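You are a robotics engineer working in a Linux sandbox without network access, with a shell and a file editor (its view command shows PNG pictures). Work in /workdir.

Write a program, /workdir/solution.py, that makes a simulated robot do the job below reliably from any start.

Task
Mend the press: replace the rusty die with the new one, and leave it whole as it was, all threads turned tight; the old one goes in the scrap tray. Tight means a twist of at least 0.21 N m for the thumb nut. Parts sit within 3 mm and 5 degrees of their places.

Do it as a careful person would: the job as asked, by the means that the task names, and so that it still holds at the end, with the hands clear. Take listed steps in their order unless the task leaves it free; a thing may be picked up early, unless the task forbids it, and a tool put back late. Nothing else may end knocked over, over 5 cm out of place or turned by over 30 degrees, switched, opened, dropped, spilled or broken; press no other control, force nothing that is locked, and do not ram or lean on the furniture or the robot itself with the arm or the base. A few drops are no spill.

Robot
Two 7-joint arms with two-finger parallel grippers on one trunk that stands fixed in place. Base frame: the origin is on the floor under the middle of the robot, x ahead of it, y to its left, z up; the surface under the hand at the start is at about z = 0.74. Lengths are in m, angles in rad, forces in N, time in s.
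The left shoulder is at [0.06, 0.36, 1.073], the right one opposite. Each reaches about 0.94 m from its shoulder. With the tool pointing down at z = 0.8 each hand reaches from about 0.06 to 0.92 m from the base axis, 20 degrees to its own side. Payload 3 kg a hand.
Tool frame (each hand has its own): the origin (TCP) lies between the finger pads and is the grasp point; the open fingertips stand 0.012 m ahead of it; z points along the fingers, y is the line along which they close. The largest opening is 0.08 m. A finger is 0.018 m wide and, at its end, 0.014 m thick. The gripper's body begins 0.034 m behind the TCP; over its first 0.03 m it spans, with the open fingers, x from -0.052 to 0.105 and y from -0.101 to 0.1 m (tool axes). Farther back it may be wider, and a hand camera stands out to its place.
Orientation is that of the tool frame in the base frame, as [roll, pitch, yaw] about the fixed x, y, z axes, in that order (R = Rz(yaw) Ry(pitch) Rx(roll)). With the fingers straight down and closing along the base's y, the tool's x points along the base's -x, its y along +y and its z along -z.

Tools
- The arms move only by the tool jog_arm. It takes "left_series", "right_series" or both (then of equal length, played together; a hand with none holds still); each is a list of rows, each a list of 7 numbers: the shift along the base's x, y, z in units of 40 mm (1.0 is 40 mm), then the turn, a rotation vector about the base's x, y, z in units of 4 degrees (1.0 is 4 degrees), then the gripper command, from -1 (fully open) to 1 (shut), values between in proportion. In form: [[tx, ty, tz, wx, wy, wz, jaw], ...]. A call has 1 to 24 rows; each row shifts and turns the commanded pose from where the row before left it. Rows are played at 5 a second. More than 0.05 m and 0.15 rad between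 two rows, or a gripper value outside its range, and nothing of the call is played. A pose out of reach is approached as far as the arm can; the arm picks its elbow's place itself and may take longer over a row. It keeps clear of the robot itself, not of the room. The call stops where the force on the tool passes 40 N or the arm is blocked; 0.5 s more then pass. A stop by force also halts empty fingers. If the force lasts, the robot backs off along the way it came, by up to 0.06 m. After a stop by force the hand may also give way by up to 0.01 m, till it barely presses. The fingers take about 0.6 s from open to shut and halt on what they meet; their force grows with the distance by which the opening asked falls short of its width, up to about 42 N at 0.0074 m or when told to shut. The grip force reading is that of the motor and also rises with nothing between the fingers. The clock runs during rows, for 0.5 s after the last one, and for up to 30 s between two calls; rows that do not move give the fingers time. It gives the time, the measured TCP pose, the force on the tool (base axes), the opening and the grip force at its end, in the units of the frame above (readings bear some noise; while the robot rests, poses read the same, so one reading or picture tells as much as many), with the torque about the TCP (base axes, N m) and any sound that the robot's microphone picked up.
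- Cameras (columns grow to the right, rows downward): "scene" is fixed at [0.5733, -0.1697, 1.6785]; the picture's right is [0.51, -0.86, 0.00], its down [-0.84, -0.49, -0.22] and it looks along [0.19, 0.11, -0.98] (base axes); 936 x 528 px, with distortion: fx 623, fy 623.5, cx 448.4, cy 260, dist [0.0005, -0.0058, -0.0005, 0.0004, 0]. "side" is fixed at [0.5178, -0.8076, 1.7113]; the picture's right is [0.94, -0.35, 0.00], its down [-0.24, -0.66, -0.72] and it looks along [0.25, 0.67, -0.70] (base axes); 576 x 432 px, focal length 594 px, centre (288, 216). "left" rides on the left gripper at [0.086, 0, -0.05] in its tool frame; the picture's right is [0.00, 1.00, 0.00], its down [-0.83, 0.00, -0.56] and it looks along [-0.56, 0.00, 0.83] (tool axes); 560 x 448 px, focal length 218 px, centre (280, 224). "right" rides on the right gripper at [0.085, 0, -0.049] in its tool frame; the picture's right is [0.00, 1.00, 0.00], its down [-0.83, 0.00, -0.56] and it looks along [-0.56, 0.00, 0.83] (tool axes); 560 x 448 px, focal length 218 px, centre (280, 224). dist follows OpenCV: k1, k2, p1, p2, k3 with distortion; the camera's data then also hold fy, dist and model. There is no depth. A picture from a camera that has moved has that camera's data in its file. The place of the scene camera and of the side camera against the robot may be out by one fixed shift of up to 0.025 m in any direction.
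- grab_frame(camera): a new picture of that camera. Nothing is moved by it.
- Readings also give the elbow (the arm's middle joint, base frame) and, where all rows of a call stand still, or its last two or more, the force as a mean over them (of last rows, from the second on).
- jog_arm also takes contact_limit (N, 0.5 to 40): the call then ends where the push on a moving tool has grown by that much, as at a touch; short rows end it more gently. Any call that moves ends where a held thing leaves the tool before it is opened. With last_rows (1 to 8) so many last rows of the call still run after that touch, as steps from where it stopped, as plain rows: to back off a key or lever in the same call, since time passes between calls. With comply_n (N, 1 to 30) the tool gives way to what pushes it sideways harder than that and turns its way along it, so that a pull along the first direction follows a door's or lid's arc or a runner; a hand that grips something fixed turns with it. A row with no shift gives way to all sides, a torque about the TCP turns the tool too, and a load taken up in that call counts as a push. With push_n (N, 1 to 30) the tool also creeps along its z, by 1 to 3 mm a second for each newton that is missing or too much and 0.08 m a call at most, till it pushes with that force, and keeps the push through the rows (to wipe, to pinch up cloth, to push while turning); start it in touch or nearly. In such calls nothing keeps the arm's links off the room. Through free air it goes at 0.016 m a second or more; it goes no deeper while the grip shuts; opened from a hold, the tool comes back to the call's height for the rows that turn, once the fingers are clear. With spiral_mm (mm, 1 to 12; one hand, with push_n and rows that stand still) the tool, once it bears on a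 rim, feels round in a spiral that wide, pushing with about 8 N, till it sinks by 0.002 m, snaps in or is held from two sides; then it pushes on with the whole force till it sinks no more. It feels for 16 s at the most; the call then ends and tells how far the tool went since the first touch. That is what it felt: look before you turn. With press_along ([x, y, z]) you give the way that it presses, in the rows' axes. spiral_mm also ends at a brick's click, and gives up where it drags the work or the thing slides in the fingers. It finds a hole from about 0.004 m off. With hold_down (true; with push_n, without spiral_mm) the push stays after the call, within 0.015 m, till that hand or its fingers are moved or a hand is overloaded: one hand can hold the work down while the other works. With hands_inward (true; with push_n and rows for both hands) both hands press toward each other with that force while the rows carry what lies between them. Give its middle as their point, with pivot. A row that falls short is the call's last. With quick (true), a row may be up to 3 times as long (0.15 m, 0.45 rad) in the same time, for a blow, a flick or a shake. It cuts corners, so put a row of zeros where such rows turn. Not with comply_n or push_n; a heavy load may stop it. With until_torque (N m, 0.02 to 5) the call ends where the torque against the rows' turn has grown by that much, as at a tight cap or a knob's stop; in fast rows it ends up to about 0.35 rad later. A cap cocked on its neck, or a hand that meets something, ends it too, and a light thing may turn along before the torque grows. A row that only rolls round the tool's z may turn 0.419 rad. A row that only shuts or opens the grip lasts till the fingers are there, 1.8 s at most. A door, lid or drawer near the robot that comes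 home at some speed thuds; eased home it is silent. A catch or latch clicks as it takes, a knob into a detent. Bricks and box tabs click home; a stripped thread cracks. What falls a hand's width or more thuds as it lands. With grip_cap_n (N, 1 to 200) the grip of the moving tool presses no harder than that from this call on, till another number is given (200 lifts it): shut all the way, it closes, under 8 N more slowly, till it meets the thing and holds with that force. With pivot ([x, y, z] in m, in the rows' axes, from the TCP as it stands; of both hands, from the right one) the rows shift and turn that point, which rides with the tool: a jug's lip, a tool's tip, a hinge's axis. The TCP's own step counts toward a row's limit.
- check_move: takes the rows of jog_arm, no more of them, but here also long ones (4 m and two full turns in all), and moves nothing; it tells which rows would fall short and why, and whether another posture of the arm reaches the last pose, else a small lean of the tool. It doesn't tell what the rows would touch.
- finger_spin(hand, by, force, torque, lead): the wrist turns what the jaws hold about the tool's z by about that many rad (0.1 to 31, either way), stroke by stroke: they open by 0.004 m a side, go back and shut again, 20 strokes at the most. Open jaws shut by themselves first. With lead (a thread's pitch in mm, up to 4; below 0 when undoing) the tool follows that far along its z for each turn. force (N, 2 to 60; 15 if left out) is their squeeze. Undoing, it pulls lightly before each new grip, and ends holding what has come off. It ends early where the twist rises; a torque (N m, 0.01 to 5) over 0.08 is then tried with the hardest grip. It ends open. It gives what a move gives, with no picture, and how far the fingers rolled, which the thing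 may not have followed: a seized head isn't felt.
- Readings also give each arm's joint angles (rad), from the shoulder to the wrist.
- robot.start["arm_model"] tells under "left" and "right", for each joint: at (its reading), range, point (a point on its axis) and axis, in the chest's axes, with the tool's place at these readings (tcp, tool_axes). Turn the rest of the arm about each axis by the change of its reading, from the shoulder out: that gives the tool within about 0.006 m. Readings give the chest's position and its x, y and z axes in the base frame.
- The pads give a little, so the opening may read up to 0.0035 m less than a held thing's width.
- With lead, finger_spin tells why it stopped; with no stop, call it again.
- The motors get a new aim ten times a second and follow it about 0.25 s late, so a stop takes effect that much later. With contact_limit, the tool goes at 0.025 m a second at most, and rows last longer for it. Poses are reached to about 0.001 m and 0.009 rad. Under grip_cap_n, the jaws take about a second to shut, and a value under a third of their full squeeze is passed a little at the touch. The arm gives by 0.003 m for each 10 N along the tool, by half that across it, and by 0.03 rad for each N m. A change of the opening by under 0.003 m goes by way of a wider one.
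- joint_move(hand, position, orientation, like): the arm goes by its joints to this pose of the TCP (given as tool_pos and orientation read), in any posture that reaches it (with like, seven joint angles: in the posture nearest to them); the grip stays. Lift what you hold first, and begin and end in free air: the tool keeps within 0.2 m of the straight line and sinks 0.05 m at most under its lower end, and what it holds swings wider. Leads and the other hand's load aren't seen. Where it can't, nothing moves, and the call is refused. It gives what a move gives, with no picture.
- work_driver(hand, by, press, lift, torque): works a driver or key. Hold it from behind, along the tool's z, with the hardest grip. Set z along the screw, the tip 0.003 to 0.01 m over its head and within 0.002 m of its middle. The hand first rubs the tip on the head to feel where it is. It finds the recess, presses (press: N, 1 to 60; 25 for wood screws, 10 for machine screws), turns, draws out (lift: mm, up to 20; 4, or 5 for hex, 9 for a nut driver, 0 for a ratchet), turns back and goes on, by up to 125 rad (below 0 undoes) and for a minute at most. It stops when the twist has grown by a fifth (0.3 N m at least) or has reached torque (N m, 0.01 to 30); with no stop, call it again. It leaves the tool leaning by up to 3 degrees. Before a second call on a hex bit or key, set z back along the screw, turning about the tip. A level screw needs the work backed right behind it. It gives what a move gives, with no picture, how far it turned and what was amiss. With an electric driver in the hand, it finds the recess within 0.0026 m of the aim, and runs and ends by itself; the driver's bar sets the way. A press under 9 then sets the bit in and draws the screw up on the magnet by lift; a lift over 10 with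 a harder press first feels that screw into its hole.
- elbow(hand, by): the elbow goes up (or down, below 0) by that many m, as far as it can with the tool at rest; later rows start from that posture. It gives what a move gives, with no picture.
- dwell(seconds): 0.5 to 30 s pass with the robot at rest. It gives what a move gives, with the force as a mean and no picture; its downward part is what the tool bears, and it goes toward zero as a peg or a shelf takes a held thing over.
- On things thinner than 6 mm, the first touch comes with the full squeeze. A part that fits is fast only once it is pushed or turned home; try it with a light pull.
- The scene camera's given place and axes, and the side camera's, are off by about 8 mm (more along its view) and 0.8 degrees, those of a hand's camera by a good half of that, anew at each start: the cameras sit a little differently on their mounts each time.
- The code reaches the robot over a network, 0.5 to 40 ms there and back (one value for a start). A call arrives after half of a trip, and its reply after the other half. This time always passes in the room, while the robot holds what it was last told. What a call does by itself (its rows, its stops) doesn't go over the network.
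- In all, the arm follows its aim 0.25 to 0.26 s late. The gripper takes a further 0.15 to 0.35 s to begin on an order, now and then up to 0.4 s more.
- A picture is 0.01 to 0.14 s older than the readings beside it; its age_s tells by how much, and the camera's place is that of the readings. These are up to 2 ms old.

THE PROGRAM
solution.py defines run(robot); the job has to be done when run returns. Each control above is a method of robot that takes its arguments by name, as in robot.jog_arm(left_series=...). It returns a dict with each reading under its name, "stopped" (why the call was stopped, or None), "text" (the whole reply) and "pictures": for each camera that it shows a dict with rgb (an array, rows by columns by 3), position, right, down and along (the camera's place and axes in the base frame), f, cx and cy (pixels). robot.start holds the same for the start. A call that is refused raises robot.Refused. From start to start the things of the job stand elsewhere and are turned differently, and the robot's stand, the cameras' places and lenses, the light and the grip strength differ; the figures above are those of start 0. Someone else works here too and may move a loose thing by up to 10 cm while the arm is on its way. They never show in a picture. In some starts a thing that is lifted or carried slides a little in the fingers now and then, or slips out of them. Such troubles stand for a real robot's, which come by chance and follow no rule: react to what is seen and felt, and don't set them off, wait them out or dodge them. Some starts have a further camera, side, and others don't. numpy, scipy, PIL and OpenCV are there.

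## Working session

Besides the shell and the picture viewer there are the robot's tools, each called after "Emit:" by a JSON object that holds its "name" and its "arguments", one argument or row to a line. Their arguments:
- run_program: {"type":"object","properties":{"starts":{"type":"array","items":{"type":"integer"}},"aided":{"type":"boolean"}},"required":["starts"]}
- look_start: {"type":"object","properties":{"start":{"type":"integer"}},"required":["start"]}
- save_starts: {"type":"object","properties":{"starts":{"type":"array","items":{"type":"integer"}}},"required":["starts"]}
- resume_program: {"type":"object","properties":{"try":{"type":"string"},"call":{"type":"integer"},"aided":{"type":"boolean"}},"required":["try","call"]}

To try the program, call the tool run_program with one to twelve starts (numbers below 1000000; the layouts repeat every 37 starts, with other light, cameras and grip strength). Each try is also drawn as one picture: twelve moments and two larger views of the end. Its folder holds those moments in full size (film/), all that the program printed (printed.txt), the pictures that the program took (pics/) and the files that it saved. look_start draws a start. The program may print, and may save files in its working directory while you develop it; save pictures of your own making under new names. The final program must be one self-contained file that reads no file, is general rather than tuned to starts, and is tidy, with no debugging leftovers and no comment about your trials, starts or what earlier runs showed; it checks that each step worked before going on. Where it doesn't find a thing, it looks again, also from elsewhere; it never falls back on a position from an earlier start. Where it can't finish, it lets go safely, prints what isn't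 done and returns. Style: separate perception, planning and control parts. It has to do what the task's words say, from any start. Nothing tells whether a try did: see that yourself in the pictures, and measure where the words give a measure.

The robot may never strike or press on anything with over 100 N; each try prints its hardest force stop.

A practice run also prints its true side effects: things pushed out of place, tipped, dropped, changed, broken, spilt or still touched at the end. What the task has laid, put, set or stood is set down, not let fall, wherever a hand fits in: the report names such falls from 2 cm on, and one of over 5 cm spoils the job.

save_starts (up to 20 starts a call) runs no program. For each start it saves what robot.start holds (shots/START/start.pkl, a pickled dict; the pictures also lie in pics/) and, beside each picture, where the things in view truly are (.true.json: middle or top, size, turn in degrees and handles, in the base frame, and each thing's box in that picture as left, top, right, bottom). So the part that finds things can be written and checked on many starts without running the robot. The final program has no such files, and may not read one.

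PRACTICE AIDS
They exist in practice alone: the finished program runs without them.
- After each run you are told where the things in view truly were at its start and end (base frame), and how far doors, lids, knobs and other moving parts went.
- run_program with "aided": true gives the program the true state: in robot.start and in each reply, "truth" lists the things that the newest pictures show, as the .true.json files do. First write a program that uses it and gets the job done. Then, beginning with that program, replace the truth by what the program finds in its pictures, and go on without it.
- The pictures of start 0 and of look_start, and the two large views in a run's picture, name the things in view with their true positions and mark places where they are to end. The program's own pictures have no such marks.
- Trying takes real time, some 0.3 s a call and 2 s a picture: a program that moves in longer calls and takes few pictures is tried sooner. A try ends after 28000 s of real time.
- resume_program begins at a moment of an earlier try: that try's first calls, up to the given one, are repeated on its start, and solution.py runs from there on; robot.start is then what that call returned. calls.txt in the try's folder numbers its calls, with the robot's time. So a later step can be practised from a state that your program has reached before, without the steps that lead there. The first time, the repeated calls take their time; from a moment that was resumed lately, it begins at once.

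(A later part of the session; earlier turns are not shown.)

View /workdir/view/g.png

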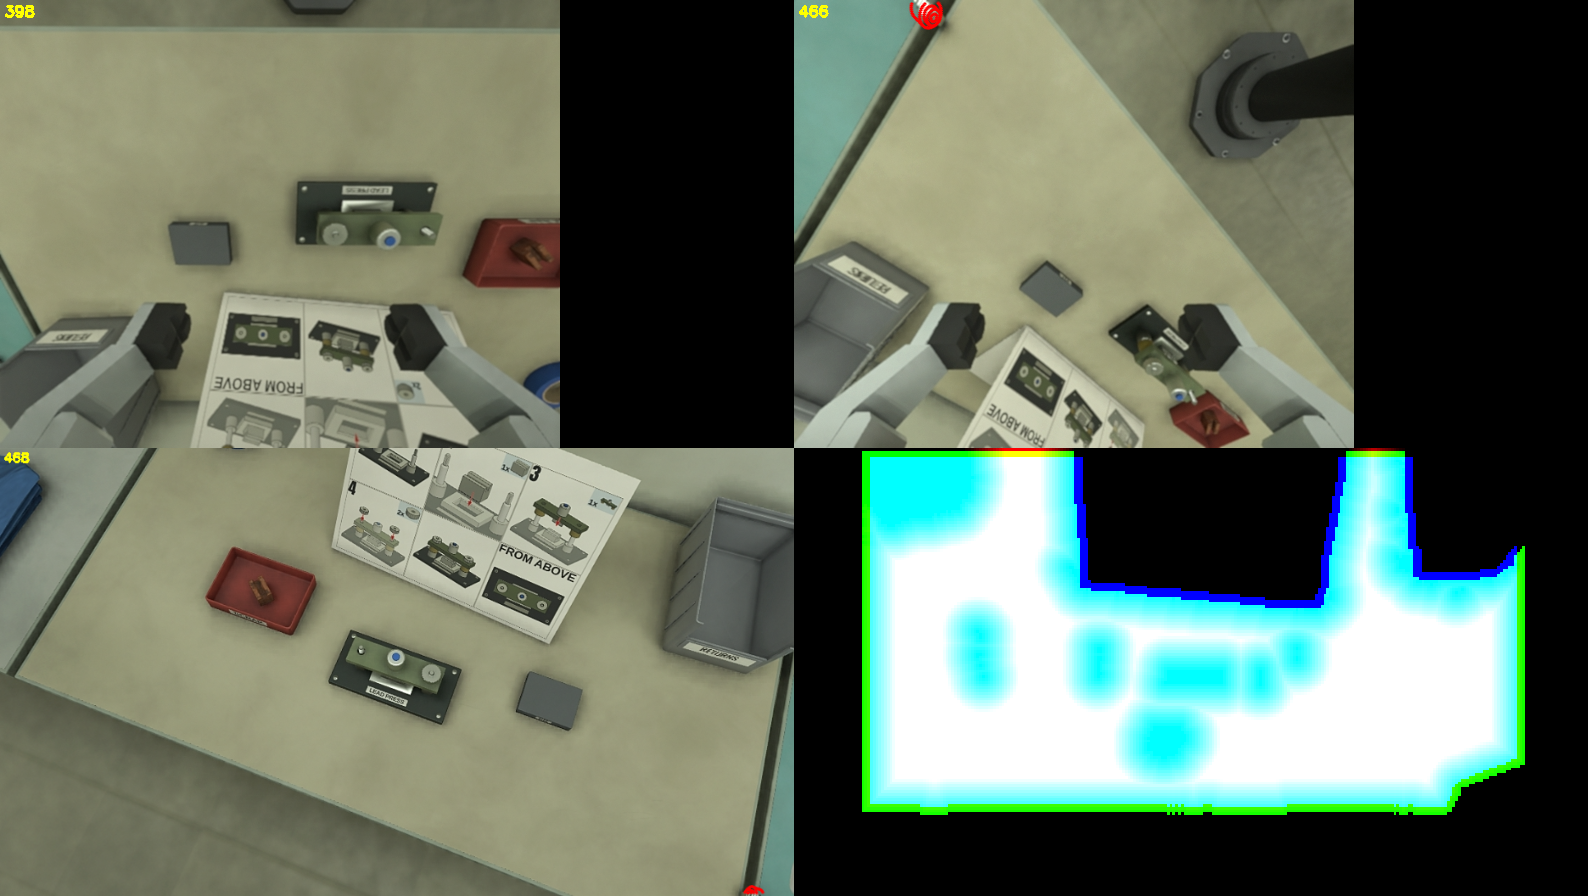

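```bash
cd /workdir && wc -l src/*.py dev/hook.py && cat src/a_geometry.py src/b_vision.py
```

```text
   343 src/a_geometry.py
   247 src/b_vision.py
   316 src/c_search.py
   339 src/d_planning.py
   173 src/e_control.py
   584 src/f_job.py
   121 dev/hook.py
  2123 total
"""Mend the press: take it apart, scrap the rusty die, fit the new one and screw it together again.

The file has five parts: geometry and the shapes of things, perception (fitting those shapes to the
edges in pictures), planning (reach, clearance, grasps, free places), control (moving one arm), and
the job that strings them together. Lengths are in metres, angles in degrees unless named otherwise.
"""
import functools
import itertools
from dataclasses import dataclass

import cv2
import numpy as np
from scipy import ndimage
from scipy.optimize import least_squares
from scipy.spatial import ConvexHull, cKDTree
from scipy.spatial.transform import Rotation

# ======================================================================================== geometry

UP = np.array([0.0, 0.0, 1.0])
DOWNWARD = np.diag([-1.0, 1.0, -1.0])       # tool axes with the fingers straight down, at yaw 0


def turn(axis, degrees):
    """The rotation about an axis, given as 'x', 'y', 'z' or as a unit vector."""
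    axis = np.eye(3)['xyz'.index(axis)] if isinstance(axis, str) else np.asarray(axis)
    return Rotation.from_rotvec(axis * np.radians(degrees)).as_matrix()


def angle_between(a, b):
    return np.degrees(np.arctan2(np.linalg.norm(np.cross(a, b)), np.dot(a, b)))


def least_turn(a, b):
    """The smallest rotation that takes the direction a to the direction b."""
    axis = np.cross(a, b) + np.cross(a, [3e-10, 1e-10, 2e-10])
    return turn(axis / np.linalg.norm(axis), angle_between(a, b))


def wrapped(degrees, period=360.0):
    return (degrees + period / 2) % period - period / 2


def shrunk(value, by):
    """A value brought nearer to zero by so much, but not past it."""
    return value - np.clip(value, -by, by)


def grid(*axes):
    """All combinations of the values on these axes, one in each row."""
    return np.stack(np.meshgrid(*axes, indexing='ij'), -1).reshape(-1, len(axes))


def spaced(low, high, step):
    """Evenly spaced values from low to high, both included, at most step apart."""
    return np.linspace(low, high, int(np.ceil((high - low) / step - 1e-9)) + 1)


class Pose:
    """A rigid placement: position p and rotation matrix R."""

    def __init__(self, p=(0.0, 0.0, 0.0), R=np.eye(3)):
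        self.p, self.R = np.array(p, float), np.array(R, float)

    def __matmul__(self, other):
        return Pose(self.outward(other.p), self.R @ other.R)

    def inverse(self):
        return Pose(-self.p @ self.R, self.R.T)

    def outward(self, points):
        return np.asarray(points) @ self.R.T + self.p

    def inward(self, points):
        return (np.asarray(points) - self.p) @ self.R

    def shifted(self, shift):
        return Pose(self.p + shift, self.R)

    def raised(self, height):
        return self.shifted(UP * height)

    def nudged(self, twist):
        """Shifted by twist[:3] and turned about its own origin by the rotation vector twist[3:]."""
        return Pose(self.p + twist[:3], Rotation.from_rotvec(twist[3:]).as_matrix() @ self.R)

    @property
    def yaw(self):
        level = least_turn(self.R[:, 2], UP) @ self.R
        return np.degrees(np.arctan2(level[1, 0], level[0, 0]))

    @property
    def tilt(self):
        return angle_between(self.R[:, 2], UP)


EDGE_STEP = 0.002


def segment(a, b):
    """Sample points and tangents along a straight edge."""
    a, b = np.array(a, float), np.array(b, float)
    length = np.linalg.norm(b - a)
    count = int(length / EDGE_STEP)
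    share = (np.arange(count)[:, None] + 0.5) / max(count, 1)
    return np.hstack([a + share * (b - a), np.tile((b - a) / max(length, 1e-9), (count, 1))])


def circle(x, y, z, radius):
    """Sample points and tangents along a level circle."""
    angle = spaced(0, 2 * np.pi, EDGE_STEP / radius)[1:]
    cos, sin = np.cos(angle), np.sin(angle)
    return np.column_stack([x + radius * cos, y + radius * sin, z + 0 * cos, -sin, cos, 0 * cos])


def rectangle(x, y, z):
    """Sample points and tangents along a level rectangle with these x and y ranges."""
    corners = [(x[0], y[0], z), (x[1], y[0], z), (x[1], y[1], z), (x[0], y[1], z)]
    return np.vstack([segment(corners[i - 1], corners[i]) for i in range(4)])


def about(half, middle=0.0):
    return middle - half, middle + half


class Box:
    """A solid box, given by its x, y and z ranges. A plain one shows no edges of its own."""

    def __init__(self, x, y, z, plain=False):
        self.low, self.high = np.sort([x, y, z]).T
        uprights = [segment((a, b, z[0]), (a, b, z[1])) for a in x for b in y]
        self.lines = np.vstack([rectangle(x, y, z[0]), rectangle(x, y, z[1]), *uprights])[:0 if plain else None]

    def edges(self, eye):
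        return self.lines

    def span(self, origins, rays, shrink=0.0):
        """Where rays enter and leave the solid, in multiples of their length."""
        a, b = (self.low + shrink - origins) / rays, (self.high - shrink - origins) / rays
        return np.minimum(a, b).max(-1), np.maximum(a, b).min(-1)

    def distance(self, points):
        out = np.maximum(self.low - points, points - self.high)
        return np.linalg.norm(np.maximum(out, 0), axis=-1) + np.minimum(out.max(-1), 0)

    def surface(self, step):
        points = grid(*(spaced(a, b, step) for a, b in zip(self.low, self.high)))
        return points[self.distance(points) > -1e-6]


class Cylinder:
    """A solid cylinder along z, given by its middle, its radius and its z range."""

    def __init__(self, x, y, radius, z):
        self.middle, self.radius = np.array([x, y]), radius
        self.low, self.high = np.array([x - radius, y - radius, z[0]]), np.array([x + radius, y + radius, z[1]])
        self.lines = np.vstack([circle(x, y, height, radius) for height in z])

    def edges(self, eye):
        away = eye[:2] - self.middle
        half = np.arccos(min(1.0, self.radius / max(np.linalg.norm(away), 1e-9)))
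        angles = np.arctan2(away[1], away[0]) + np.array([half, -half])
        sides = self.middle + self.radius * np.column_stack([np.cos(angles), np.sin(angles)])
        return np.vstack([self.lines, *(segment((*side, self.low[2]), (*side, self.high[2])) for side in sides)])

    def span(self, origins, rays, shrink=0.0):
        start, flat = origins[..., :2] - self.middle, rays[..., :2]
        a, b = (flat * flat).sum(-1), (start * flat).sum(-1)
        root = np.sqrt(np.maximum(b * b - a * ((start * start).sum(-1) - (self.radius - shrink) ** 2), 0))
        foot = (self.low[2] + shrink - origins[..., 2]) / rays[..., 2]
        top = (self.high[2] - shrink - origins[..., 2]) / rays[..., 2]
        return np.maximum((-b - root) / a, np.minimum(foot, top)), np.minimum((root - b) / a, np.maximum(foot, top))

    def distance(self, points):
        out = np.stack([np.linalg.norm(points[..., :2] - self.middle, axis=-1) - self.radius,
                        np.maximum(self.low[2] - points[..., 2], points[..., 2] - self.high[2])], -1)
        return np.linalg.norm(np.maximum(out, 0), axis=-1) + np.minimum(out.max(-1), 0)

    def surface(self, step):
        angles = spaced(0, 2 * np.pi, step / self.radius)[1:]
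        wall = grid([self.radius], angles, spaced(self.low[2], self.high[2], step))
        ends = grid(spaced(0, self.radius, step)[:-1], angles[::2], [self.low[2], self.high[2]])
        radius, angle, height = np.vstack([wall, ends]).T
        return np.column_stack([self.middle[0] + radius * np.cos(angle), self.middle[1] + radius * np.sin(angle),
                                height])


class Shape:
    """A union of solids, with further lines on them: marks (holes, labels, chamfers) and fine ribs."""

    def __init__(self, solids, marks=(), ribs=()):
        self.solids, self.marks, self.ribs = solids, list(marks), list(ribs)
        self.low = np.min([solid.low for solid in solids], 0)
        self.high = np.max([solid.high for solid in solids], 0)

    def edges(self, eye, ribbed=False):
        """Points and tangents of the edges that an eye at this place sees."""
        lines = np.vstack([solid.edges(eye) for solid in self.solids] + self.marks + self.ribs * ribbed)
        rays = eye - lines[:, :3] + 1e-9
        across = np.linalg.norm(np.cross(lines[:, 3:], rays), axis=1) / np.linalg.norm(rays, axis=1)
        seen = across > 0.35
        for solid in self.solids:
            enter, leave = solid.span(lines[:, :3], rays, 0.0003)
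            seen &= np.maximum(enter, 0) >= np.minimum(leave, 1)
        return lines[seen]

    def distance(self, points):
        return np.min([solid.distance(points) for solid in self.solids], 0)

    @functools.cache
    def surface(self, step):
        points = np.vstack([solid.surface(step) for solid in self.solids])
        return points[self.distance(points) > -0.0005]


# ------------------------------------------------------------------- the shapes of the job's things
# The press, the tray and the block have their origin on the bench under their middle, the loose
# parts have it in their middle. All are long along their own y.

POST_Y = 0.058
THREAD_PITCH = 0.00125
NUT_WIDTH = 0.03


def nut_solids(y, z):
    """The knurled wheel of a thumb nut, and the collar on which it stands."""
    return [Cylinder(0, y, 0.0148, (z - 0.003, z + 0.007)), Cylinder(0, y, 0.009, (z - 0.007, z - 0.003))]


def bridge_solids(z):
    """The bridge's plate, the ram with its cap, the punch and the two bushes."""
    return [Box(about(0.021), about(0.076), (z - 0.011, z + 0.001)), Cylinder(0, 0, 0.0134, (z + 0.001, z + 0.0276)),
            Cylinder(0, 0, 0.006, (z + 0.03, z + 0.033)), Box(about(0.0035), about(0.015), (z - 0.029, z - 0.011)),
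            *(Cylinder(0, y, 0.013, (z - 0.033, z - 0.011)) for y in about(POST_Y))]


def press_shape(assembled):
    """The fixed part of the press, alone or with its bridge, nuts and die in place."""
    solids = [Box(about(0.05), about(0.1), (0, 0.012)), Box(about(0.026), about(0.036), (0.012, 0.0215))]
    for y in about(POST_Y):
        solids += [Cylinder(0, y, 0.013, (0.012, 0.034)), Cylinder(0, y, 0.006, (0.034, 0.064)),
                   Cylinder(0, y, 0.004, (0.064, 0.0845)), *nut_solids(y, 0.075) * assembled]
    if assembled:
        solids += [Box(about(0.013), about(0.02), (0.0215, 0.039)), *bridge_solids(0.067)]
    return Shape(solids, [rectangle((-0.045, -0.033), about(0.0355), 0.012)])


def die_shape():
    jaws = [Box((side * 0.004, side * 0.013), about(0.02), (0.0045, 0.0135), plain=True) for side in (-1, 1)]
    profile = [(0.004, 0.0045), (0.004, 0.011), (0.0065, 0.0135), (0.013, 0.0135), (0.013, 0.0045)]
    marks = []
    for side in (-1, 1):
        marks += [segment((side * x, -0.02, z), (side * x, 0.02, z)) for x, z in profile[:-1]]
        marks += [segment((side * a[0], y, a[1]), (side * b[0], y, b[1]))
                  for a, b in zip(profile, profile[1:]) for y in about(0.02)]
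    return Shape([Box(about(0.013), about(0.02), (-0.0135, 0.0045)), *jaws], marks)


def tray_shape():
    walls = [Box((side * 0.052, side * 0.055), about(0.08), (0, 0.032), plain=True) for side in (-1, 1)]
    walls += [Box(about(0.055), (side * 0.077, side * 0.08), (0, 0.032), plain=True) for side in (-1, 1)]
    return Shape([Box(about(0.055), about(0.08), (0, 0.004), plain=True), *walls],
                 [rectangle(about(0.055), about(0.08), z) for z in (0, 0.032)])


@functools.cache
def hand_shape(opening):
    """The gripper with its camera and wrist, in the tool frame, at an opening given in whole mm."""
    gap = opening / 2000
    fingers = [Box(about(half), (side * gap, side * (gap + thick)), z, plain=True) for side in (-1, 1)
               for half, thick, z in ((0.009, 0.0145, (0, 0.012)), (0.009, 0.018, (-0.012, 0)),
                                      (0.0105, 0.027, (-0.034, -0.012)))]
    return Shape(fingers + [Box(x, y, z, plain=True) for x, y, z in (
        (about(0.021), about(0.102), (-0.05, -0.034)), (about(0.032), about(0.102), (-0.11, -0.05)),
        ((-0.054, -0.028), about(0.018), (-0.092, -0.045)), (about(0.055), about(0.055), (-0.25, -0.11)),
        ((0.03, 0.08), about(0.016), (-0.11, -0.07)), ((0.074, 0.119), about(0.017), (-0.092, -0.048)))])


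BARE_PRESS, WHOLE_PRESS = press_shape(False), press_shape(True)
DIE, TRAY = die_shape(), tray_shape()
BRIDGE = Shape(bridge_solids(0), [circle(0, y, z, 0.0065) for y in about(POST_Y) for z in (0.001, -0.033)])
NUT = Shape(nut_solids(0, 0), [circle(0, 0, z, 0.0042) for z in about(0.007)],
            [segment(*turn('z', yaw).dot([[0.0148] * 2, [0, 0], [-0.003, 0.007]]).T) for yaw in range(0, 360, 5)])
BLOCK = Shape([Box(about(0.035), about(0.045), (0, 0.018))])


@dataclass(eq=False)
class Thing:
    """Something on the bench, with the pose in which it was last known (None if it is not)."""
    name: str
    shape: Shape
    pose: Pose = None


@dataclass(eq=False)
class Grip:
    """A way to hold a part: the line along which the fingers close, the width there, the height in the part
    at which that line lies, and how far behind it the grasp point stays."""
    across: np.ndarray
    width: float
    height: float
    back: float


@dataclass(eq=False)
class Part(Thing):
    """A loose part: its place in the press, the ways it can lie (upright first) and be held (best first), and the
    turns after which it looks nearly the same."""
    seat: Pose = None
    rests: tuple = (np.eye(3),)
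    grips: tuple = ()
    twins: tuple = ()
    rusty: bool = False
    sure: bool = False          # whether the pose is good enough to act on without a closer look

    def like(self, pose, reference):
        """Of the poses that look the same as this one, the one nearest to the reference rotation."""
        if self.shape is NUT:
            return Pose(pose.p, least_turn(reference[:, 2], pose.R[:, 2]) @ reference)
        return Pose(pose.p, max((pose.R, pose.R @ turn('z', 180)), key=lambda R: np.trace(reference.T @ R)))

    def gap(self, a, b):
        """The distance and the angle between two poses of the part."""
        turned = Rotation.from_matrix(self.like(a, b.R).R @ b.R.T)
        return np.linalg.norm(a.p - b.p), np.degrees(turned.magnitude())


def new_parts():
    """The two nuts, the bridge, the rusty die and the new die."""
    x, y = np.eye(3)[:2]
    nuts = [Part(f'{side} thumb nut', NUT, seat=Pose((0, post, 0.075)),
                 rests=(np.eye(3), turn('x', 90), turn('x', 180)), twins=(Pose((0, 0, 0.004), turn('x', 180)),),
                 grips=tuple(Grip(turn('z', yaw) @ x, NUT_WIDTH, 0, 0.0085) for yaw in range(0, 180, 15)))
            for side, post in zip(('right', 'left'), about(POST_Y))]
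    bridge = Part('bridge', BRIDGE, seat=Pose((0, 0, 0.067)),
                  rests=(*(turn('y', tilt) for tilt in (0, 72, 90, 106)), turn('x', 153)),
                  grips=(Grip(x, 0.042, -0.005, 0.009), Grip(y, 0.027, 0.018, 0.004)))
    dies = [Part(name, DIE, seat=Pose((0, 0, 0.0255)), rests=(np.eye(3), turn('y', 90), turn('x', 90), turn('y', 180)),
                 grips=(Grip(x, 0.026, 0, 0.0125), Grip(y, 0.04, 0, 0.0125)), rusty=rusty,
                 twins=tuple(Pose(R=turn('y', angle)) for angle in (90, 180, 270)))
            for name, rusty in (('rusty die', True), ('new die', False))]
    return nuts, bridge, *dies


# ====================================================================================== perception

GOOD_MATCH, FAIR_MATCH, POOR_MATCH = 0.43, 0.33, 0.26
BATCH = 500                 # how many poses are worked on at once
ALL_WAYS = np.eye(6)
ON_A_PLANE = ALL_WAYS[:, [0, 1, 5]]
SIGHT_LINES = np.array([[np.sqrt(1 - z * z) * np.cos(2.39996 * i), np.sqrt(1 - z * z) * np.sin(2.39996 * i), z]
                        for i, z in enumerate(np.linspace(-0.997, 0.997, 300))], np.float32)


class Mount:
    """By how much a camera is off its reported pose: in its own axes, and together with the arm that carries it."""

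    def __init__(self, own=Pose(), carrier=(0.0, 0.0, 0.0)):
        self.own, self.carrier = own, np.array(carrier)

    def correct(self, reported):
        return (reported @ self.own).shifted(self.carrier)


class View:
    """One picture as a pinhole view: where its edges are, and what stands in front of them."""

    def __init__(self, picture, mount, hand=None):
        self.focal = np.array([picture['f'], picture.get('fy', picture['f'])])
        self.centre = np.array([picture['cx'], picture['cy']]) - 0.5
        rgb = np.ascontiguousarray(picture['rgb'])
        if picture.get('dist') is not None:
            lens = np.array([[self.focal[0], 0, self.centre[0]], [0, self.focal[1], self.centre[1]], [0, 0, 1]])
            maps = cv2.initUndistortRectifyMap(lens, np.array(picture['dist'], float), None, lens,
                                               rgb.shape[1::-1], cv2.CV_32FC1)
            rgb = cv2.remap(rgb, *maps, cv2.INTER_CUBIC, borderMode=cv2.BORDER_REPLICATE)
        self.raw, self.gain = rgb, np.float32(140 / np.percentile(rgb, 60))
        self.size = np.array(rgb.shape[1::-1])
        axes = np.column_stack([picture['right'], picture['down'], picture['along']])
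        self.reported = Pose(picture['position'], Rotation.from_matrix(axes).as_matrix())
        self.eye = mount.correct(self.reported)
        self.hand = hand
        self.slopes, self.faint = self.structure(0.8)
        self.trust = np.ones(self.size[::-1], np.float32)       # how much an edge counts at each pixel
        self.cover([])

    @property
    def rgb(self):
        """The colours, brought to a common brightness."""
        return self.raw * self.gain

    def structure(self, blur):
        """The products xx, yy and xy of the colour slopes, and the squared slope below which an edge is faint."""
        smooth = cv2.GaussianBlur(self.rgb, (0, 0), blur)
        dx, dy = (cv2.Sobel(smooth, -1, *order, scale=(blur + 0.6) / 11.2) for order in ((1, 0), (0, 1)))
        slopes = np.dstack([(a * b).sum(-1) for a, b in ((dx, dx), (dy, dy), (dx, dy))])
        return slopes, 9 * max(1.0, float(np.percentile(slopes[..., 0] + slopes[..., 1], 35)))

    def project(self, points):
        """Pixels and depths of points given in the base frame."""
        local = self.eye.inward(points)
        return local[..., :2] / np.maximum(local[..., 2:], 1e-4) * self.focal + self.centre, local[..., 2]

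    def rays(self, low, high):
        """The lines of sight, in the camera's axes, of the pixels from one corner to another."""
        columns, rows = np.meshgrid(*((np.arange(a, b) - c) / f for a, b, c, f in zip(low, high, self.centre, self.focal)))
        return np.dstack([columns, rows, np.ones_like(rows)])

    def cover(self, things):
        """Takes note of known things: what they hide, and which edges are theirs."""
        self.depth = np.full(self.size[::-1], np.inf, np.float32)
        self.taken = np.zeros(self.size[::-1], np.uint8)
        self.fields = {}
        for thing in things:
            self.render(thing.shape.solids, thing.pose)
        for thing in things:
            self.taken[self.cells(self.outline(thing.shape, thing.pose)[1])] = 1
        self.taken = cv2.dilate(self.taken, np.ones((5, 5), np.uint8))
        if self.hand:
            self.render(self.hand.shape.solids[:8], self.hand.pose)
        self.depth = cv2.erode(self.depth, np.ones((3, 3), np.uint8))
        self.depth[:3], self.depth[-3:], self.depth[:, :3], self.depth[:, -3:] = 0, 0, 0, 0

    def render(self, solids, pose):
        for solid in solids:
            pixels = self.project(pose.outward(grid(*zip(solid.low, solid.high))))[0]
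            low, high = (np.clip(bound, 0, self.size).astype(int) for bound in (pixels.min(0), pixels.max(0) + 2))
            rays = self.rays(low, high) @ (self.eye.R.T @ pose.R) + 1e-9
            enter, leave = solid.span(pose.inward(self.eye.p), rays)
            patch = self.depth[low[1]:high[1], low[0]:high[0]]
            np.minimum(patch, np.where((enter < leave) & (enter > 0), enter, np.inf), out=patch, casting='unsafe')

    def cells(self, pixels):
        """The row and column indices nearest to these pixels."""
        columns, rows = np.moveaxis(np.clip(pixels + 0.5, 0, self.size - 1).astype(np.int32), -1, 0)
        return rows, columns

    def sees(self, points, slack=0.003):
        pixels, depth = self.project(points)
        return (depth > 0.02) & (depth < self.depth[self.cells(pixels)] + slack)

    def outline(self, shape, pose, ribbed=False):
        """The visible edge points of a shape: in space, in the picture, and their normals there."""
        lines = shape.edges(pose.inward(self.eye.p), ribbed)
        lines = lines[self.sees(pose.outward(lines[:, :3]))]
        points = pose.outward(lines[:, :3])
        pixels = self.project(points)[0]
        along = self.project(points + lines[:, 3:] @ pose.R.T * 1e-4)[0] - pixels
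        return points, pixels, along[:, ::-1] * [-1, 1] / np.linalg.norm(along, axis=1, keepdims=True)

    def nearest_edges(self, pixels, normals, reach):
        """For each point, the offset along its normal to an edge that runs the same way, and how clear that is."""
        offsets = spaced(-reach - 0.25, reach + 0.25, 0.25)
        probes = (pixels[:, None] + offsets[:, None] * normals[:, None]).astype(np.float32)
        xx, yy, xy = np.moveaxis(cv2.remap(self.slopes, probes, None, cv2.INTER_LINEAR), -1, 0)
        x, y = normals.T[..., None]
        across, total = np.abs(xx * x * x + yy * y * y + 2 * xy * x * y), xx + yy
        peak = (across[:, 1:-1] >= across[:, :-2]) & (across[:, 1:-1] > across[:, 2:])
        clear = peak * np.maximum((3 * across - 2 * total) / (total + self.faint), 0)[:, 1:-1]
        best = (clear * across[:, 1:-1] ** 0.25 * np.exp(-(offsets[1:-1] / reach) ** 2)).argmax(1)
        return offsets[1:-1][best], clear[np.arange(len(best)), best]

    def crests(self):
        """The pixels on which edges run, with the normals of those edges and how clear they are."""
        xx, yy, xy = np.moveaxis(self.slopes, -1, 0)
        angle, strength = 0.5 * np.arctan2(2 * xy, xx - yy), xx + yy
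        pixels, normals = np.dstack(np.meshgrid(*map(np.arange, self.size))), np.dstack([np.cos(angle), np.sin(angle)])
        beside = [cv2.remap(strength, (pixels + way * normals).astype(np.float32), None, cv2.INTER_LINEAR)
                  for way in (-1, 1)]
        crest = strength > np.maximum(np.maximum(*beside), self.faint)
        return pixels[crest], normals[crest], strength[crest] / (strength[crest] + 4 * self.faint)

    def direction_field(self, distance, grain):
        """Edge directions (as doubled angles) at a grain given in m, without the edges of known things."""
        blur = round(max(0.8, 0.6 * grain * self.focal[0] / distance), 1)
        if blur not in self.fields:
            slopes, faint = self.structure(blur)
            xx, yy, xy = np.moveaxis(slopes, -1, 0)
            field = np.dstack([yy - xx, -2 * xy]) / (xx + yy + faint)[..., None]
            self.fields[blur] = (field * (self.trust * (1 - 0.7 * self.taken))[..., None]).astype(np.float32)
        return self.fields[blur]


@functools.cache
def templates(shape):
    """For each line of sight, an even choice of the shape's visible edge points and tangents."""
    count = 48 if np.linalg.norm(shape.high - shape.low) < 0.1 else 128
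    chosen = []
    for sight in SIGHT_LINES:
        lines = shape.edges(sight * 0.4)
        chosen.append(lines[np.linspace(0, len(lines) - 1, count).astype(int)])
    return np.array(chosen, np.float32)


def rough_scores(shape, places, rotations, views, grain):
    """How well the edges in the views run along the shape's outline, for many poses at once."""
    total, weight = np.zeros(len(places)), np.full(len(places), 0.15 + 0.1 * len(views))
    for view in views:
        field = view.direction_field(np.linalg.norm(places.mean(0) - view.eye.p), grain)
        for start in range(0, len(places), BATCH):
            batch = slice(start, start + BATCH)
            origin = view.eye.inward(places[batch]).astype(np.float32)[:, None]
            axes = (rotations[batch].transpose(0, 2, 1) @ view.eye.R).astype(np.float32)
            lines = templates(shape)[((axes * origin).sum(-1) @ SIGHT_LINES.T).argmin(1)]
            points, tangents = lines[..., :3] @ axes + origin, lines[..., 3:] @ axes
            depth = np.maximum(points[..., 2], 1e-4)
            x, y = points[..., 0] / depth, points[..., 1] / depth
            cells = view.cells(np.dstack([x, y]) * view.focal.astype(np.float32) + view.centre.astype(np.float32))
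            seen = (depth > 0.02) & (depth < view.depth[cells] + 0.004)
            tx, ty = tangents[..., 0] - x * tangents[..., 2], tangents[..., 1] - y * tangents[..., 2]
            found = field[cells]
            match = (found[..., 0] * (tx * tx - ty * ty) + found[..., 1] * 2 * tx * ty) / (tx * tx + ty * ty + 1e-6)
            total[batch] += (match * seen).mean(1)
            weight[batch] += 0.9 * seen.mean(1)
    return total / weight


def refine(shape, pose, views, ways=ALL_WAYS, reaches=(4, 3, 3, 2, 2, 1.5, 1.5)):
    """Moves a pose, in the given ways only, until the shape's outline lies on the edges in the views."""
    damping = ways.T @ np.diag([3e4] * 3 + [30.0] * 3) @ ways
    for reach in reaches:
        normal_matrix, pull = damping.copy(), np.zeros(ways.shape[1])
        for view in views:
            points, pixels, normals = view.outline(shape, pose)
            if len(points) == 0:
                continue
            offsets, clear = view.nearest_edges(pixels, normals, reach)
            local = view.eye.inward(points)
            sideways = normals * view.focal / local[:, 2:]
            slope = np.column_stack([sideways, -(sideways * local[:, :2]).sum(1) / local[:, 2]]) @ view.eye.R.T
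            jacobian = np.hstack([slope, np.cross(points - pose.p, slope)]) @ ways
            weights = clear / (1 + (2.5 * offsets / reach) ** 2)
            normal_matrix += jacobian.T @ (jacobian * weights[:, None])
            pull += jacobian.T @ (weights * offsets)
        pose = pose.nudged(ways @ np.linalg.solve(normal_matrix, pull))
    return pose


def agreement(shape, pose, views):
    """The share, from 0 to 1, of the shape's outline that lies on clear edges in the views, whichever way it runs."""
    found, expected, whole = np.zeros((len(views), 2, 2)), np.zeros((len(views), 2, 2)), 1
    for k, view in enumerate(views):
        _, pixels, normals = view.outline(shape, pose)
        whole += len(shape.edges(pose.inward(view.eye.p)))
        if len(pixels):
            offsets, clear = view.nearest_edges(pixels, normals, 2.0)
            weights = clear * np.exp(-0.5 * (offsets / 1.2) ** 2) * view.trust[view.cells(pixels)]
            found[k], expected[k] = normals.T @ (normals * weights[:, None]), normals.T @ normals
    found, expected = (np.sqrt(np.abs(np.linalg.det(sums))).sum() for sums in (found, expected))
    return found / max(expected + 6, 0.18 * whole)


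def coverage(shape, pose, views):
    """The share, from 0 to 1, of the edges in and close round the shape's picture that its outline accounts for."""
    total, count = 0.0, 12.0
    for view in views:
        points, pixels, normals = view.outline(shape, pose, ribbed=True)
        if len(pixels) < 10:
            continue
        depth = view.project(points)[1].mean()
        margin, gap = view.focal[0] / depth * np.array([0.004, EDGE_STEP])
        spots, ways, clear = view.crests
        near = np.flatnonzero(((spots > pixels.min(0) - margin) & (spots < pixels.max(0) + margin)).all(1))
        sides, cells = ConvexHull(pixels, qhull_options='QJ').equations, view.cells(spots[near])
        near = near[((spots[near] @ sides[:, :2].T + sides[:, 2]).max(1) < margin)
                    & (view.taken[cells] == 0) & (view.depth[cells] > depth - 0.01)]
        distances, nearest = cKDTree(pixels).query(spots[near], 4)
        offsets = ((spots[near, None] - pixels[nearest]) * normals[nearest]).sum(-1)
        along = (np.abs((ways[near, None] * normals[nearest]).sum(-1)) > 0.85) & (distances < gap + 1.5)
        total += (clear[near] * (along * np.exp(-0.5 * (offsets / 1.3) ** 2)).max(1, initial=0)).sum()
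        count += clear[near].sum()
    return total / count


@dataclass
class Match:
    """A pose with its score, and the score of the best clearly different pose at the same place."""
    pose: Pose
    score: float
    rival: float = 0.0


def rated(shape, pose, views):
    """A pose with a score that is high only if outline and picture each account for the other."""
    return Match(pose, np.sqrt(agreement(shape, pose, views) * coverage(shape, pose, views)))


def best_of(matches):
    return max(matches, key=lambda match: match.score)
```

```bash
cd /workdir && cat src/c_search.py
```

```text
def yawed(rest, step, span=360):
    return Rotation.from_euler('z', np.arange(-span / 2, span / 2, step)[:, None], degrees=True).as_matrix() @ rest


def all_pairs(places, rotations):
    return np.repeat(places, len(rotations), 0), np.tile(rotations, (len(places), 1, 1))


def leaders(scores, places, rotations, count, near=0.008):
    """The indices of the best poses, leaving out those that are close to a better one."""
    order = np.argsort(-scores)[:5000]
    picks = []
    while len(order) and len(picks) < count:
        picks.append(order[0])
        alike = np.abs((rotations[order] * rotations[order[0]]).sum(1)).min(1) > 0.95
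        order = order[~alike | (np.linalg.norm(places[order] - places[order[0]], axis=1) > near)]
    return picks


def find_level(shape, views, places, rotations, grain, ways=ON_A_PLANE):
    """The best match of a large shape that stands level at one of these places, turned in one of these ways."""
    places, rotations = all_pairs(places, rotations)
    picks = leaders(rough_scores(shape, places, rotations, views, grain), places, rotations, 4, 3 * grain)
    poses = [refine(shape, Pose(places[k], rotations[k]), views, ways, (7, 6, 4, 4, 3, 3, 2, 2, 1.5, 1.5, 1.5))
             for k in picks]
    return best_of(Match(pose, agreement(shape, pose, views)) for pose in poses)


def tinted(view, places, test, radius):
    """Those places round which most of the picture passes the colour test."""
    size = max(3, int(2 * radius * view.focal[0] / np.linalg.norm(places.mean(0) - view.eye.p)))
    share = cv2.blur(test(*np.moveaxis(view.rgb, -1, 0)).astype(np.float32), (size, size))
    return places[(share[view.cells(view.project(places)[0])] > 0.55) & view.sees(places)]


def is_dark(red, green, blue):
    return red + green + blue < 320


def is_red(red, green, blue):
    return red > 1.35 * green + 5


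def calibrate(sightings, press):
    """From the press as each view shows it: the true pose of the press, and how each camera sits on its mount."""
    cameras = sorted({camera for camera, _, _ in sightings})
    on_hand, fixed = np.repeat([0.005, 0.01, 0.0007], 3), np.repeat([0.02, 0.015, 0.0007], 3)
    slack = np.concatenate([on_hand if camera in ('left', 'right') else fixed for camera in cameras])
    seen = []
    for camera, view, pose in sightings:
        points, pixels, _ = view.outline(WHOLE_PRESS, pose)
        seen.append((camera, view, pose.inward(points[::12]), pixels[::12]))

    def unpack(values):
        mounts = {camera: Mount(Pose().nudged(off[:6]), off[6:]) for camera, off in zip(cameras, values[4:].reshape(-1, 9))}
        return press.nudged(np.r_[values[:3], 0, 0, values[3]]), mounts

    def misfit(values):
        pose, mounts = unpack(values)
        errors = [values[4:] / slack]
        for camera, view, points, pixels in seen:
            local = mounts[camera].correct(view.reported).inward(pose.outward(points))
            errors.append((local[:, :2] / local[:, 2:] * view.focal + view.centre - pixels).ravel())
        return np.concatenate(errors)

    solution = least_squares(misfit, np.zeros(4 + len(slack)), x_scale=0.01)
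    return *unpack(solution.x), np.sqrt(np.mean(solution.fun[len(slack):] ** 2))


def measure(views, rough):
    """The pose of the press and the cameras' mounts from named views of it, or None if these do not agree."""
    places = rough.p + grid(*[spaced(-0.04, 0.04, 0.005)] * 2, [-0.008, 0, 0.008])
    matches = [find_level(WHOLE_PRESS, [view], places, yawed(rough.R, 2, 10), 0.004, ALL_WAYS) for _, view in views]
    for _ in range(3):
        sightings = [(*named, match.pose) for named, match in zip(views, matches) if match.score > GOOD_MATCH]
        if not sightings:
            return None
        press, mounts, misfit = calibrate(sightings, rough)
        for camera, view in views:
            view.eye = mounts.get(camera, Mount()).correct(view.reported)
        poses = [refine(WHOLE_PRESS, press, [view]) for _, view in views]
        matches = [Match(pose, agreement(WHOLE_PRESS, pose, [view])) for pose, (_, view) in zip(poses, views)]
    fewest = min(sum(camera == side for camera, _, _ in sightings) for side in ('left', 'right'))
    return (press, mounts) if fewest >= 3 and misfit < 1.0 else None


class Relief:
    """The heights of the bench and of the known things on it, within a box of places."""
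    STEP = 0.002

    def __init__(self, things, surface, places):
        self.holds, self.level = surface.holds, surface.level
        self.corner = places[:, :2].min(0) - 0.1
        axes = [np.arange(low, high, self.STEP) for low, high in zip(self.corner, places[:, :2].max(0) + 0.1)]
        sky = grid(*axes, [self.level + 1.0])
        heights = np.full(len(sky), self.level)
        for thing in things:
            near = np.flatnonzero(np.abs(sky[:, :2] - thing.pose.p[:2]).max(1) < 0.12)
            for solid in thing.shape.solids:
                enter, leave = solid.span(thing.pose.inward(sky[near]), -UP @ thing.pose.R + 1e-9, 0.0005)
                heights[near] = np.maximum(heights[near], (enter < leave) * (self.level + 1.0005 - enter))
        self.heights = ndimage.minimum_filter(heights.reshape(len(axes[0]), -1), 2)

    def lower(self, shape, places, rotations):
        """The places at which the shape, let down from above, first touches."""
        hull = shape.surface(0.013).astype(np.float32)
        places = np.array(places)
        for start in range(0, len(places), BATCH):
            batch = slice(start, start + BATCH)
            offsets = hull @ rotations[batch].transpose(0, 2, 1).astype(np.float32)
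            cells = (offsets[..., :2] + (places[batch, None, :2] - self.corner).astype(np.float32)) / self.STEP + 0.5
            cells = np.clip(cells.astype(np.int32), 0, np.array(self.heights.shape) - 1)
            places[batch, 2] = (self.heights[cells[..., 0], cells[..., 1]] - offsets[..., 2]).max(1)
        return places


def busyness(places, views, radius, on_things):
    """The share of unexplained edges round each place, on the bare bench only or also on the known things."""
    total, voters = np.zeros(len(places)), np.full(len(places), 0.3)
    for view in views:
        distance = np.linalg.norm(places.mean(0) - view.eye.p)
        edges = np.linalg.norm(view.direction_field(distance, 0.003), axis=-1) > 0.45
        edges &= on_things | ~ndimage.binary_dilation(np.isfinite(view.depth), iterations=3)
        size = max(3, int(2 * radius * view.focal[0] / distance))
        share = cv2.blur(edges.astype(np.float32), (size, size))[view.cells(view.project(places)[0])]
        seen = view.sees(places, 0.05 if on_things else 0.01)
        total, voters = total + seen * np.log(share + 0.02), voters + seen
    return np.exp((total + 0.3 * np.log(0.02)) / voters)


def looks_rusty(shape, pose, views):
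    """Whether the faces that a shape in this pose shows are red-brown."""
    points, red = pose.outward(0.8 * shape.surface(0.006)), []
    for view in views:
        colours = view.rgb[view.cells(view.project(points[view.sees(points, 0.0)])[0])]
        red += list(is_red(*colours.T))
    return len(red) > 0 and np.mean(red) > 0.4


def home_in(shape, places, rotations, views, relief, wobble, population, count):
    """The best poses on the relief among those given and ever finer variations of them, turned by about the wobble."""
    random = np.random.default_rng(0)
    for spread, kept in ((1.0, 20), (0.6, 20), (0.35, 10), (0.2, 5), (0.0, 1)):
        places = relief.lower(shape, places, rotations)
        scores = rough_scores(shape, places, rotations, views, max(0.0015, 0.003 * spread)) - ~relief.holds(places)
        picks = leaders(scores, places, rotations, kept * count, 0.002 + 0.004 * spread)
        if spread:
            picks = np.resize(picks, population)
            turns = Rotation.from_rotvec(random.normal(0, spread, (population, 3)) * wobble, degrees=True)
            places = places[picks] + random.normal(0, 0.004 * spread, (population, 3))
            rotations = turns.as_matrix() @ rotations[picks]
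    return [Pose(places[k], rotations[k]) for k in picks]


def plausibility(shape, pose, others, level):
    """How likely a shape is to lean in this pose: touching one of the other things, and sunk into nothing."""
    points = pose.outward(shape.surface(0.003))
    gap = min(thing.shape.distance(thing.pose.inward(points)).min() for thing in others)
    return 0.5 if min(gap, points[:, 2].min() - level) < -0.003 else 0.95 if gap < 0.002 else 0.85


def ways_to_lie(part):
    """For each side on which a part can lie, the rotations to try."""
    step = 6 if part.shape is BRIDGE else 12
    return [yawed(rest, step, 360 if abs(rest[2, 2]) < 1 else step if part.shape is NUT else 180) for rest in part.rests]


def peaks(places, scores, count, taken=()):
    """The places taken and so many more with the highest scores, all well apart."""
    picks = list(taken)
    for _ in range(count):
        free = np.all([np.linalg.norm(places - pick, axis=1) > 0.025 for pick in picks] + [scores > 0.05], 0)
        picks += [places[free][scores[free].argmax()]] if free.any() else []
    return picks


def likely_places(part, places, views, relief, count):
    """A few places at which the views show anything new on the bench, and a few with something like the part."""
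    picks = peaks(places, busyness(places, views, 0.02, False), count)
    places = places[busyness(places, views, 0.022, True) > 0.1][::3 if part.shape is BRIDGE else 1]
    if len(places):
        places, rotations = all_pairs(places, np.vstack(ways_to_lie(part)))
        scores = rough_scores(part.shape, relief.lower(part.shape, places, rotations), rotations, views, 0.003)
        picks = peaks(places, scores, count, picks)
    return picks


def lying_matches(part, place, views, relief):
    """Matches of a part that lies on one of its sides close to a place."""
    shape, far = part.shape, 0.028 if part.shape is BRIDGE else 0.012
    places = place + grid(*[spaced(-far, far, 0.004)] * 2, [0])
    poses = [pose for rotations in ways_to_lie(part)
             for pose in home_in(shape, *all_pairs(places, rotations), views, relief, [0, 0, 6], 600, 2)]
    matches = [rated(shape, refine(shape, pose, views, ON_A_PLANE), views) for pose in poses]
    for twin in [best_of(matches).pose @ twin for twin in part.twins]:
        pose = Pose(relief.lower(shape, [twin.p], twin.R[None])[0], twin.R)
        matches.append(rated(shape, refine(shape, pose, views, ON_A_PLANE), views))
    return matches


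def leaning_matches(part, starts, views, relief, others):
    """Matches of a part that leans in some way, sought round these poses; they count for less than lying ones."""
    shape = part.shape
    starts = np.array([pose.p for pose in starts]), np.array([pose.R for pose in starts])
    poses = home_in(shape, *starts, views, relief, [20, 20, 15], 12000 if shape is DIE else 5000, 8)
    matches = [rated(shape, refine(shape, pose, views), views) for pose in poses]
    matches += [rated(shape, refine(shape, best_of(matches).pose @ twin, views), views) for twin in part.twins]
    return [Match(match.pose, match.score * plausibility(shape, match.pose, others, relief.level)) for match in matches]


def recognise(part, views, others, surface, places, seats=(), count=1):
    """The best matches of a part that lies or leans at one of these places, or is in one of the seats."""
    for view in views:
        view.cover(others)
        surface.discount_clutter(view)
    shape, relief = part.shape, Relief(others, surface, places)
    matches = [rated(shape, refine(shape, seat, views, ALL_WAYS[:, :3]), views) for seat in seats]
    groups = [lying_matches(part, place, views, relief)
              for place in likely_places(part, places[surface.holds(places)], views, relief, count + 1)]
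    for rank, group in enumerate(groups):
        matches += group
        if rank == 0 or best_of(group).score > 0.7 * best_of(matches).score:
            matches += leaning_matches(part, [match.pose for match in group], views, relief, others)
    matches = sorted((match for match in matches if surface.holds(match.pose.p)), key=lambda match: -match.score)
    best = []
    for match in matches:
        if (all(np.linalg.norm(match.pose.p - other.pose.p) > 0.03 for other in best)
                and (shape is not DIE or part.rusty == looks_rusty(DIE, match.pose, views))):
            gaps = [(other.score, *part.gap(other.pose, match.pose)) for other in matches]
            match.rival = max([score for score, distance, angle in gaps if distance < 0.03 and angle > 25], default=0.0)
            best.append(match)
    return best[:count]


def find_held(part, view, held):
    """The pose of a held part in the tool frame, sought round the one believed; it can slide along the pads."""
    tool = view.hand.pose
    view.cover([])
    slides = grid(spaced(-0.014, 0.014, 0.002), [-0.001, 0, 0.001], spaced(-0.006, 0.016, 0.002))
    pitches = Rotation.from_euler('y', spaced(-40, 40, 4)[:, None], degrees=True).as_matrix()
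    places, rotations = all_pairs(tool.outward(held.p + slides), tool.R @ pitches @ held.R)
    scores = rough_scores(part.shape, places, rotations, [view], 0.0015)
    scores -= 0.1 * np.linalg.norm(rotations - tool.R @ held.R, axis=(1, 2))
    ways = np.kron(np.eye(2), tool.R)[:, [0, 1, 2, 4]]
    starts = [tool @ held] + [Pose(places[k], rotations[k]) for k in leaders(scores, places, rotations, 8, 0.003)]
    matches = [rated(part.shape, refine(part.shape, start, [view], ways), [view]) for start in starts]
    best = matches[0] if matches[0].score > 0.93 * best_of(matches).score else best_of(matches)
    found = part.like(tool.inverse() @ best.pose, held.R)
    shift, pitch = found.p - held.p, Rotation.from_matrix(found.R @ held.R.T).as_rotvec(degrees=True)[1]
    sight = held.p - tool.inward(view.eye.p)
    sight /= np.linalg.norm(sight)
    # One picture tells depth and pitch only roughly: within that doubt, take the part to have slid straight down.
    depth = np.clip(shift[0] / sight[0], -0.0025, 0.0025)
    return Match(Pose(found.p - sight * depth, turn('y', shrunk(pitch, 1.5)) @ held.R), best.score)


class Surface:
    """Which parts of the bench top are bare, and where tall clutter stands, from views of all of it."""
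    STEP = 0.005
    X, Y = np.arange(0.4, 1.2, STEP), np.arange(-0.7, 0.7, STEP)

    def __init__(self, views, press, things):
        self.level = press.p[2]
        places = grid(self.X, self.Y, [self.level])
        pictured, bare, known = np.any([self.read(view, places, press, things) for view in views], 0)
        known = ndimage.binary_dilation(known, iterations=3)
        on_bench = np.cumsum(bare, 0) > 0
        tall = ndimage.binary_opening(on_bench & pictured & ~bare & ~known, np.ones((11, 11)))
        inside = ndimage.distance_transform_edt(tall).ravel() * self.STEP
        rim = (inside > 0) & (inside < 0.11)
        self.clutter = places[rim] + np.outer(2.2 * inside[rim], UP)
        self.room = ndimage.distance_transform_edt(bare | known) * self.STEP
        self.inland = ndimage.distance_transform_edt(on_bench) * self.STEP
        self.plain = np.pad((on_bench & ~tall)[1:-1, 1:-1], 1)
        self.open = ndimage.binary_erosion(on_bench, iterations=3) & ~ndimage.binary_erosion(tall, iterations=3)

    def read(self, view, places, press, things):
        """Which places a view shows, which of them as smooth bench top, and which are behind known things."""
        view.cover(things)
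        cells = view.cells(view.project(places)[0])
        pictured = view.sees(places)
        known = ~pictured & view.sees(places, 0.03)
        smooth = view.slopes[..., :2].sum(-1) < 1.7 * view.faint
        regions = ndimage.label(ndimage.binary_erosion(smooth))[0][cells] * pictured
        ring = (np.linalg.norm(places - press.p, axis=1) < 0.2) & (regions > 0)
        bare = np.zeros(len(places), bool)
        if ring.any():
            bare = regions == np.bincount(regions[ring]).argmax()
            ratio = np.log((view.rgb[cells] + 1) / np.median(view.rgb[cells][bare & ring] + 1, 0))
            bare &= (np.ptp(ratio, axis=1) < 0.15) & (np.abs(ratio.mean(1)) < 0.45)
        return np.reshape([pictured, bare, known], (3, len(self.X), -1))

    def cells(self, points):
        cells = np.round((points[..., :2] - [self.X[0], self.Y[0]]) / self.STEP).astype(int)
        return tuple(np.moveaxis(np.clip(cells, 0, np.array(self.room.shape) - 1), -1, 0))

    def discount_clutter(self, view):
        """Makes the edges that a view shows on clutter or off the bench count for less."""
        rays = view.rays((0, 0), view.size) @ view.eye.R.T
        places = view.eye.p + rays * (self.level - view.eye.p[2]) / np.minimum(rays[..., 2:], -1e-6)
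        view.trust[~self.plain[self.cells(places)]] = 0.5

    def room_at(self, points):
        """How far the bench is bare round these points."""
        return self.room[self.cells(points)]

    def inland_at(self, points):
        """How far these points are from the edge of the bench."""
        return self.inland[self.cells(points)]

    def holds(self, places):
        """Which of these places are on the bench and outside the clutter."""
        return self.open[self.cells(places)]
```

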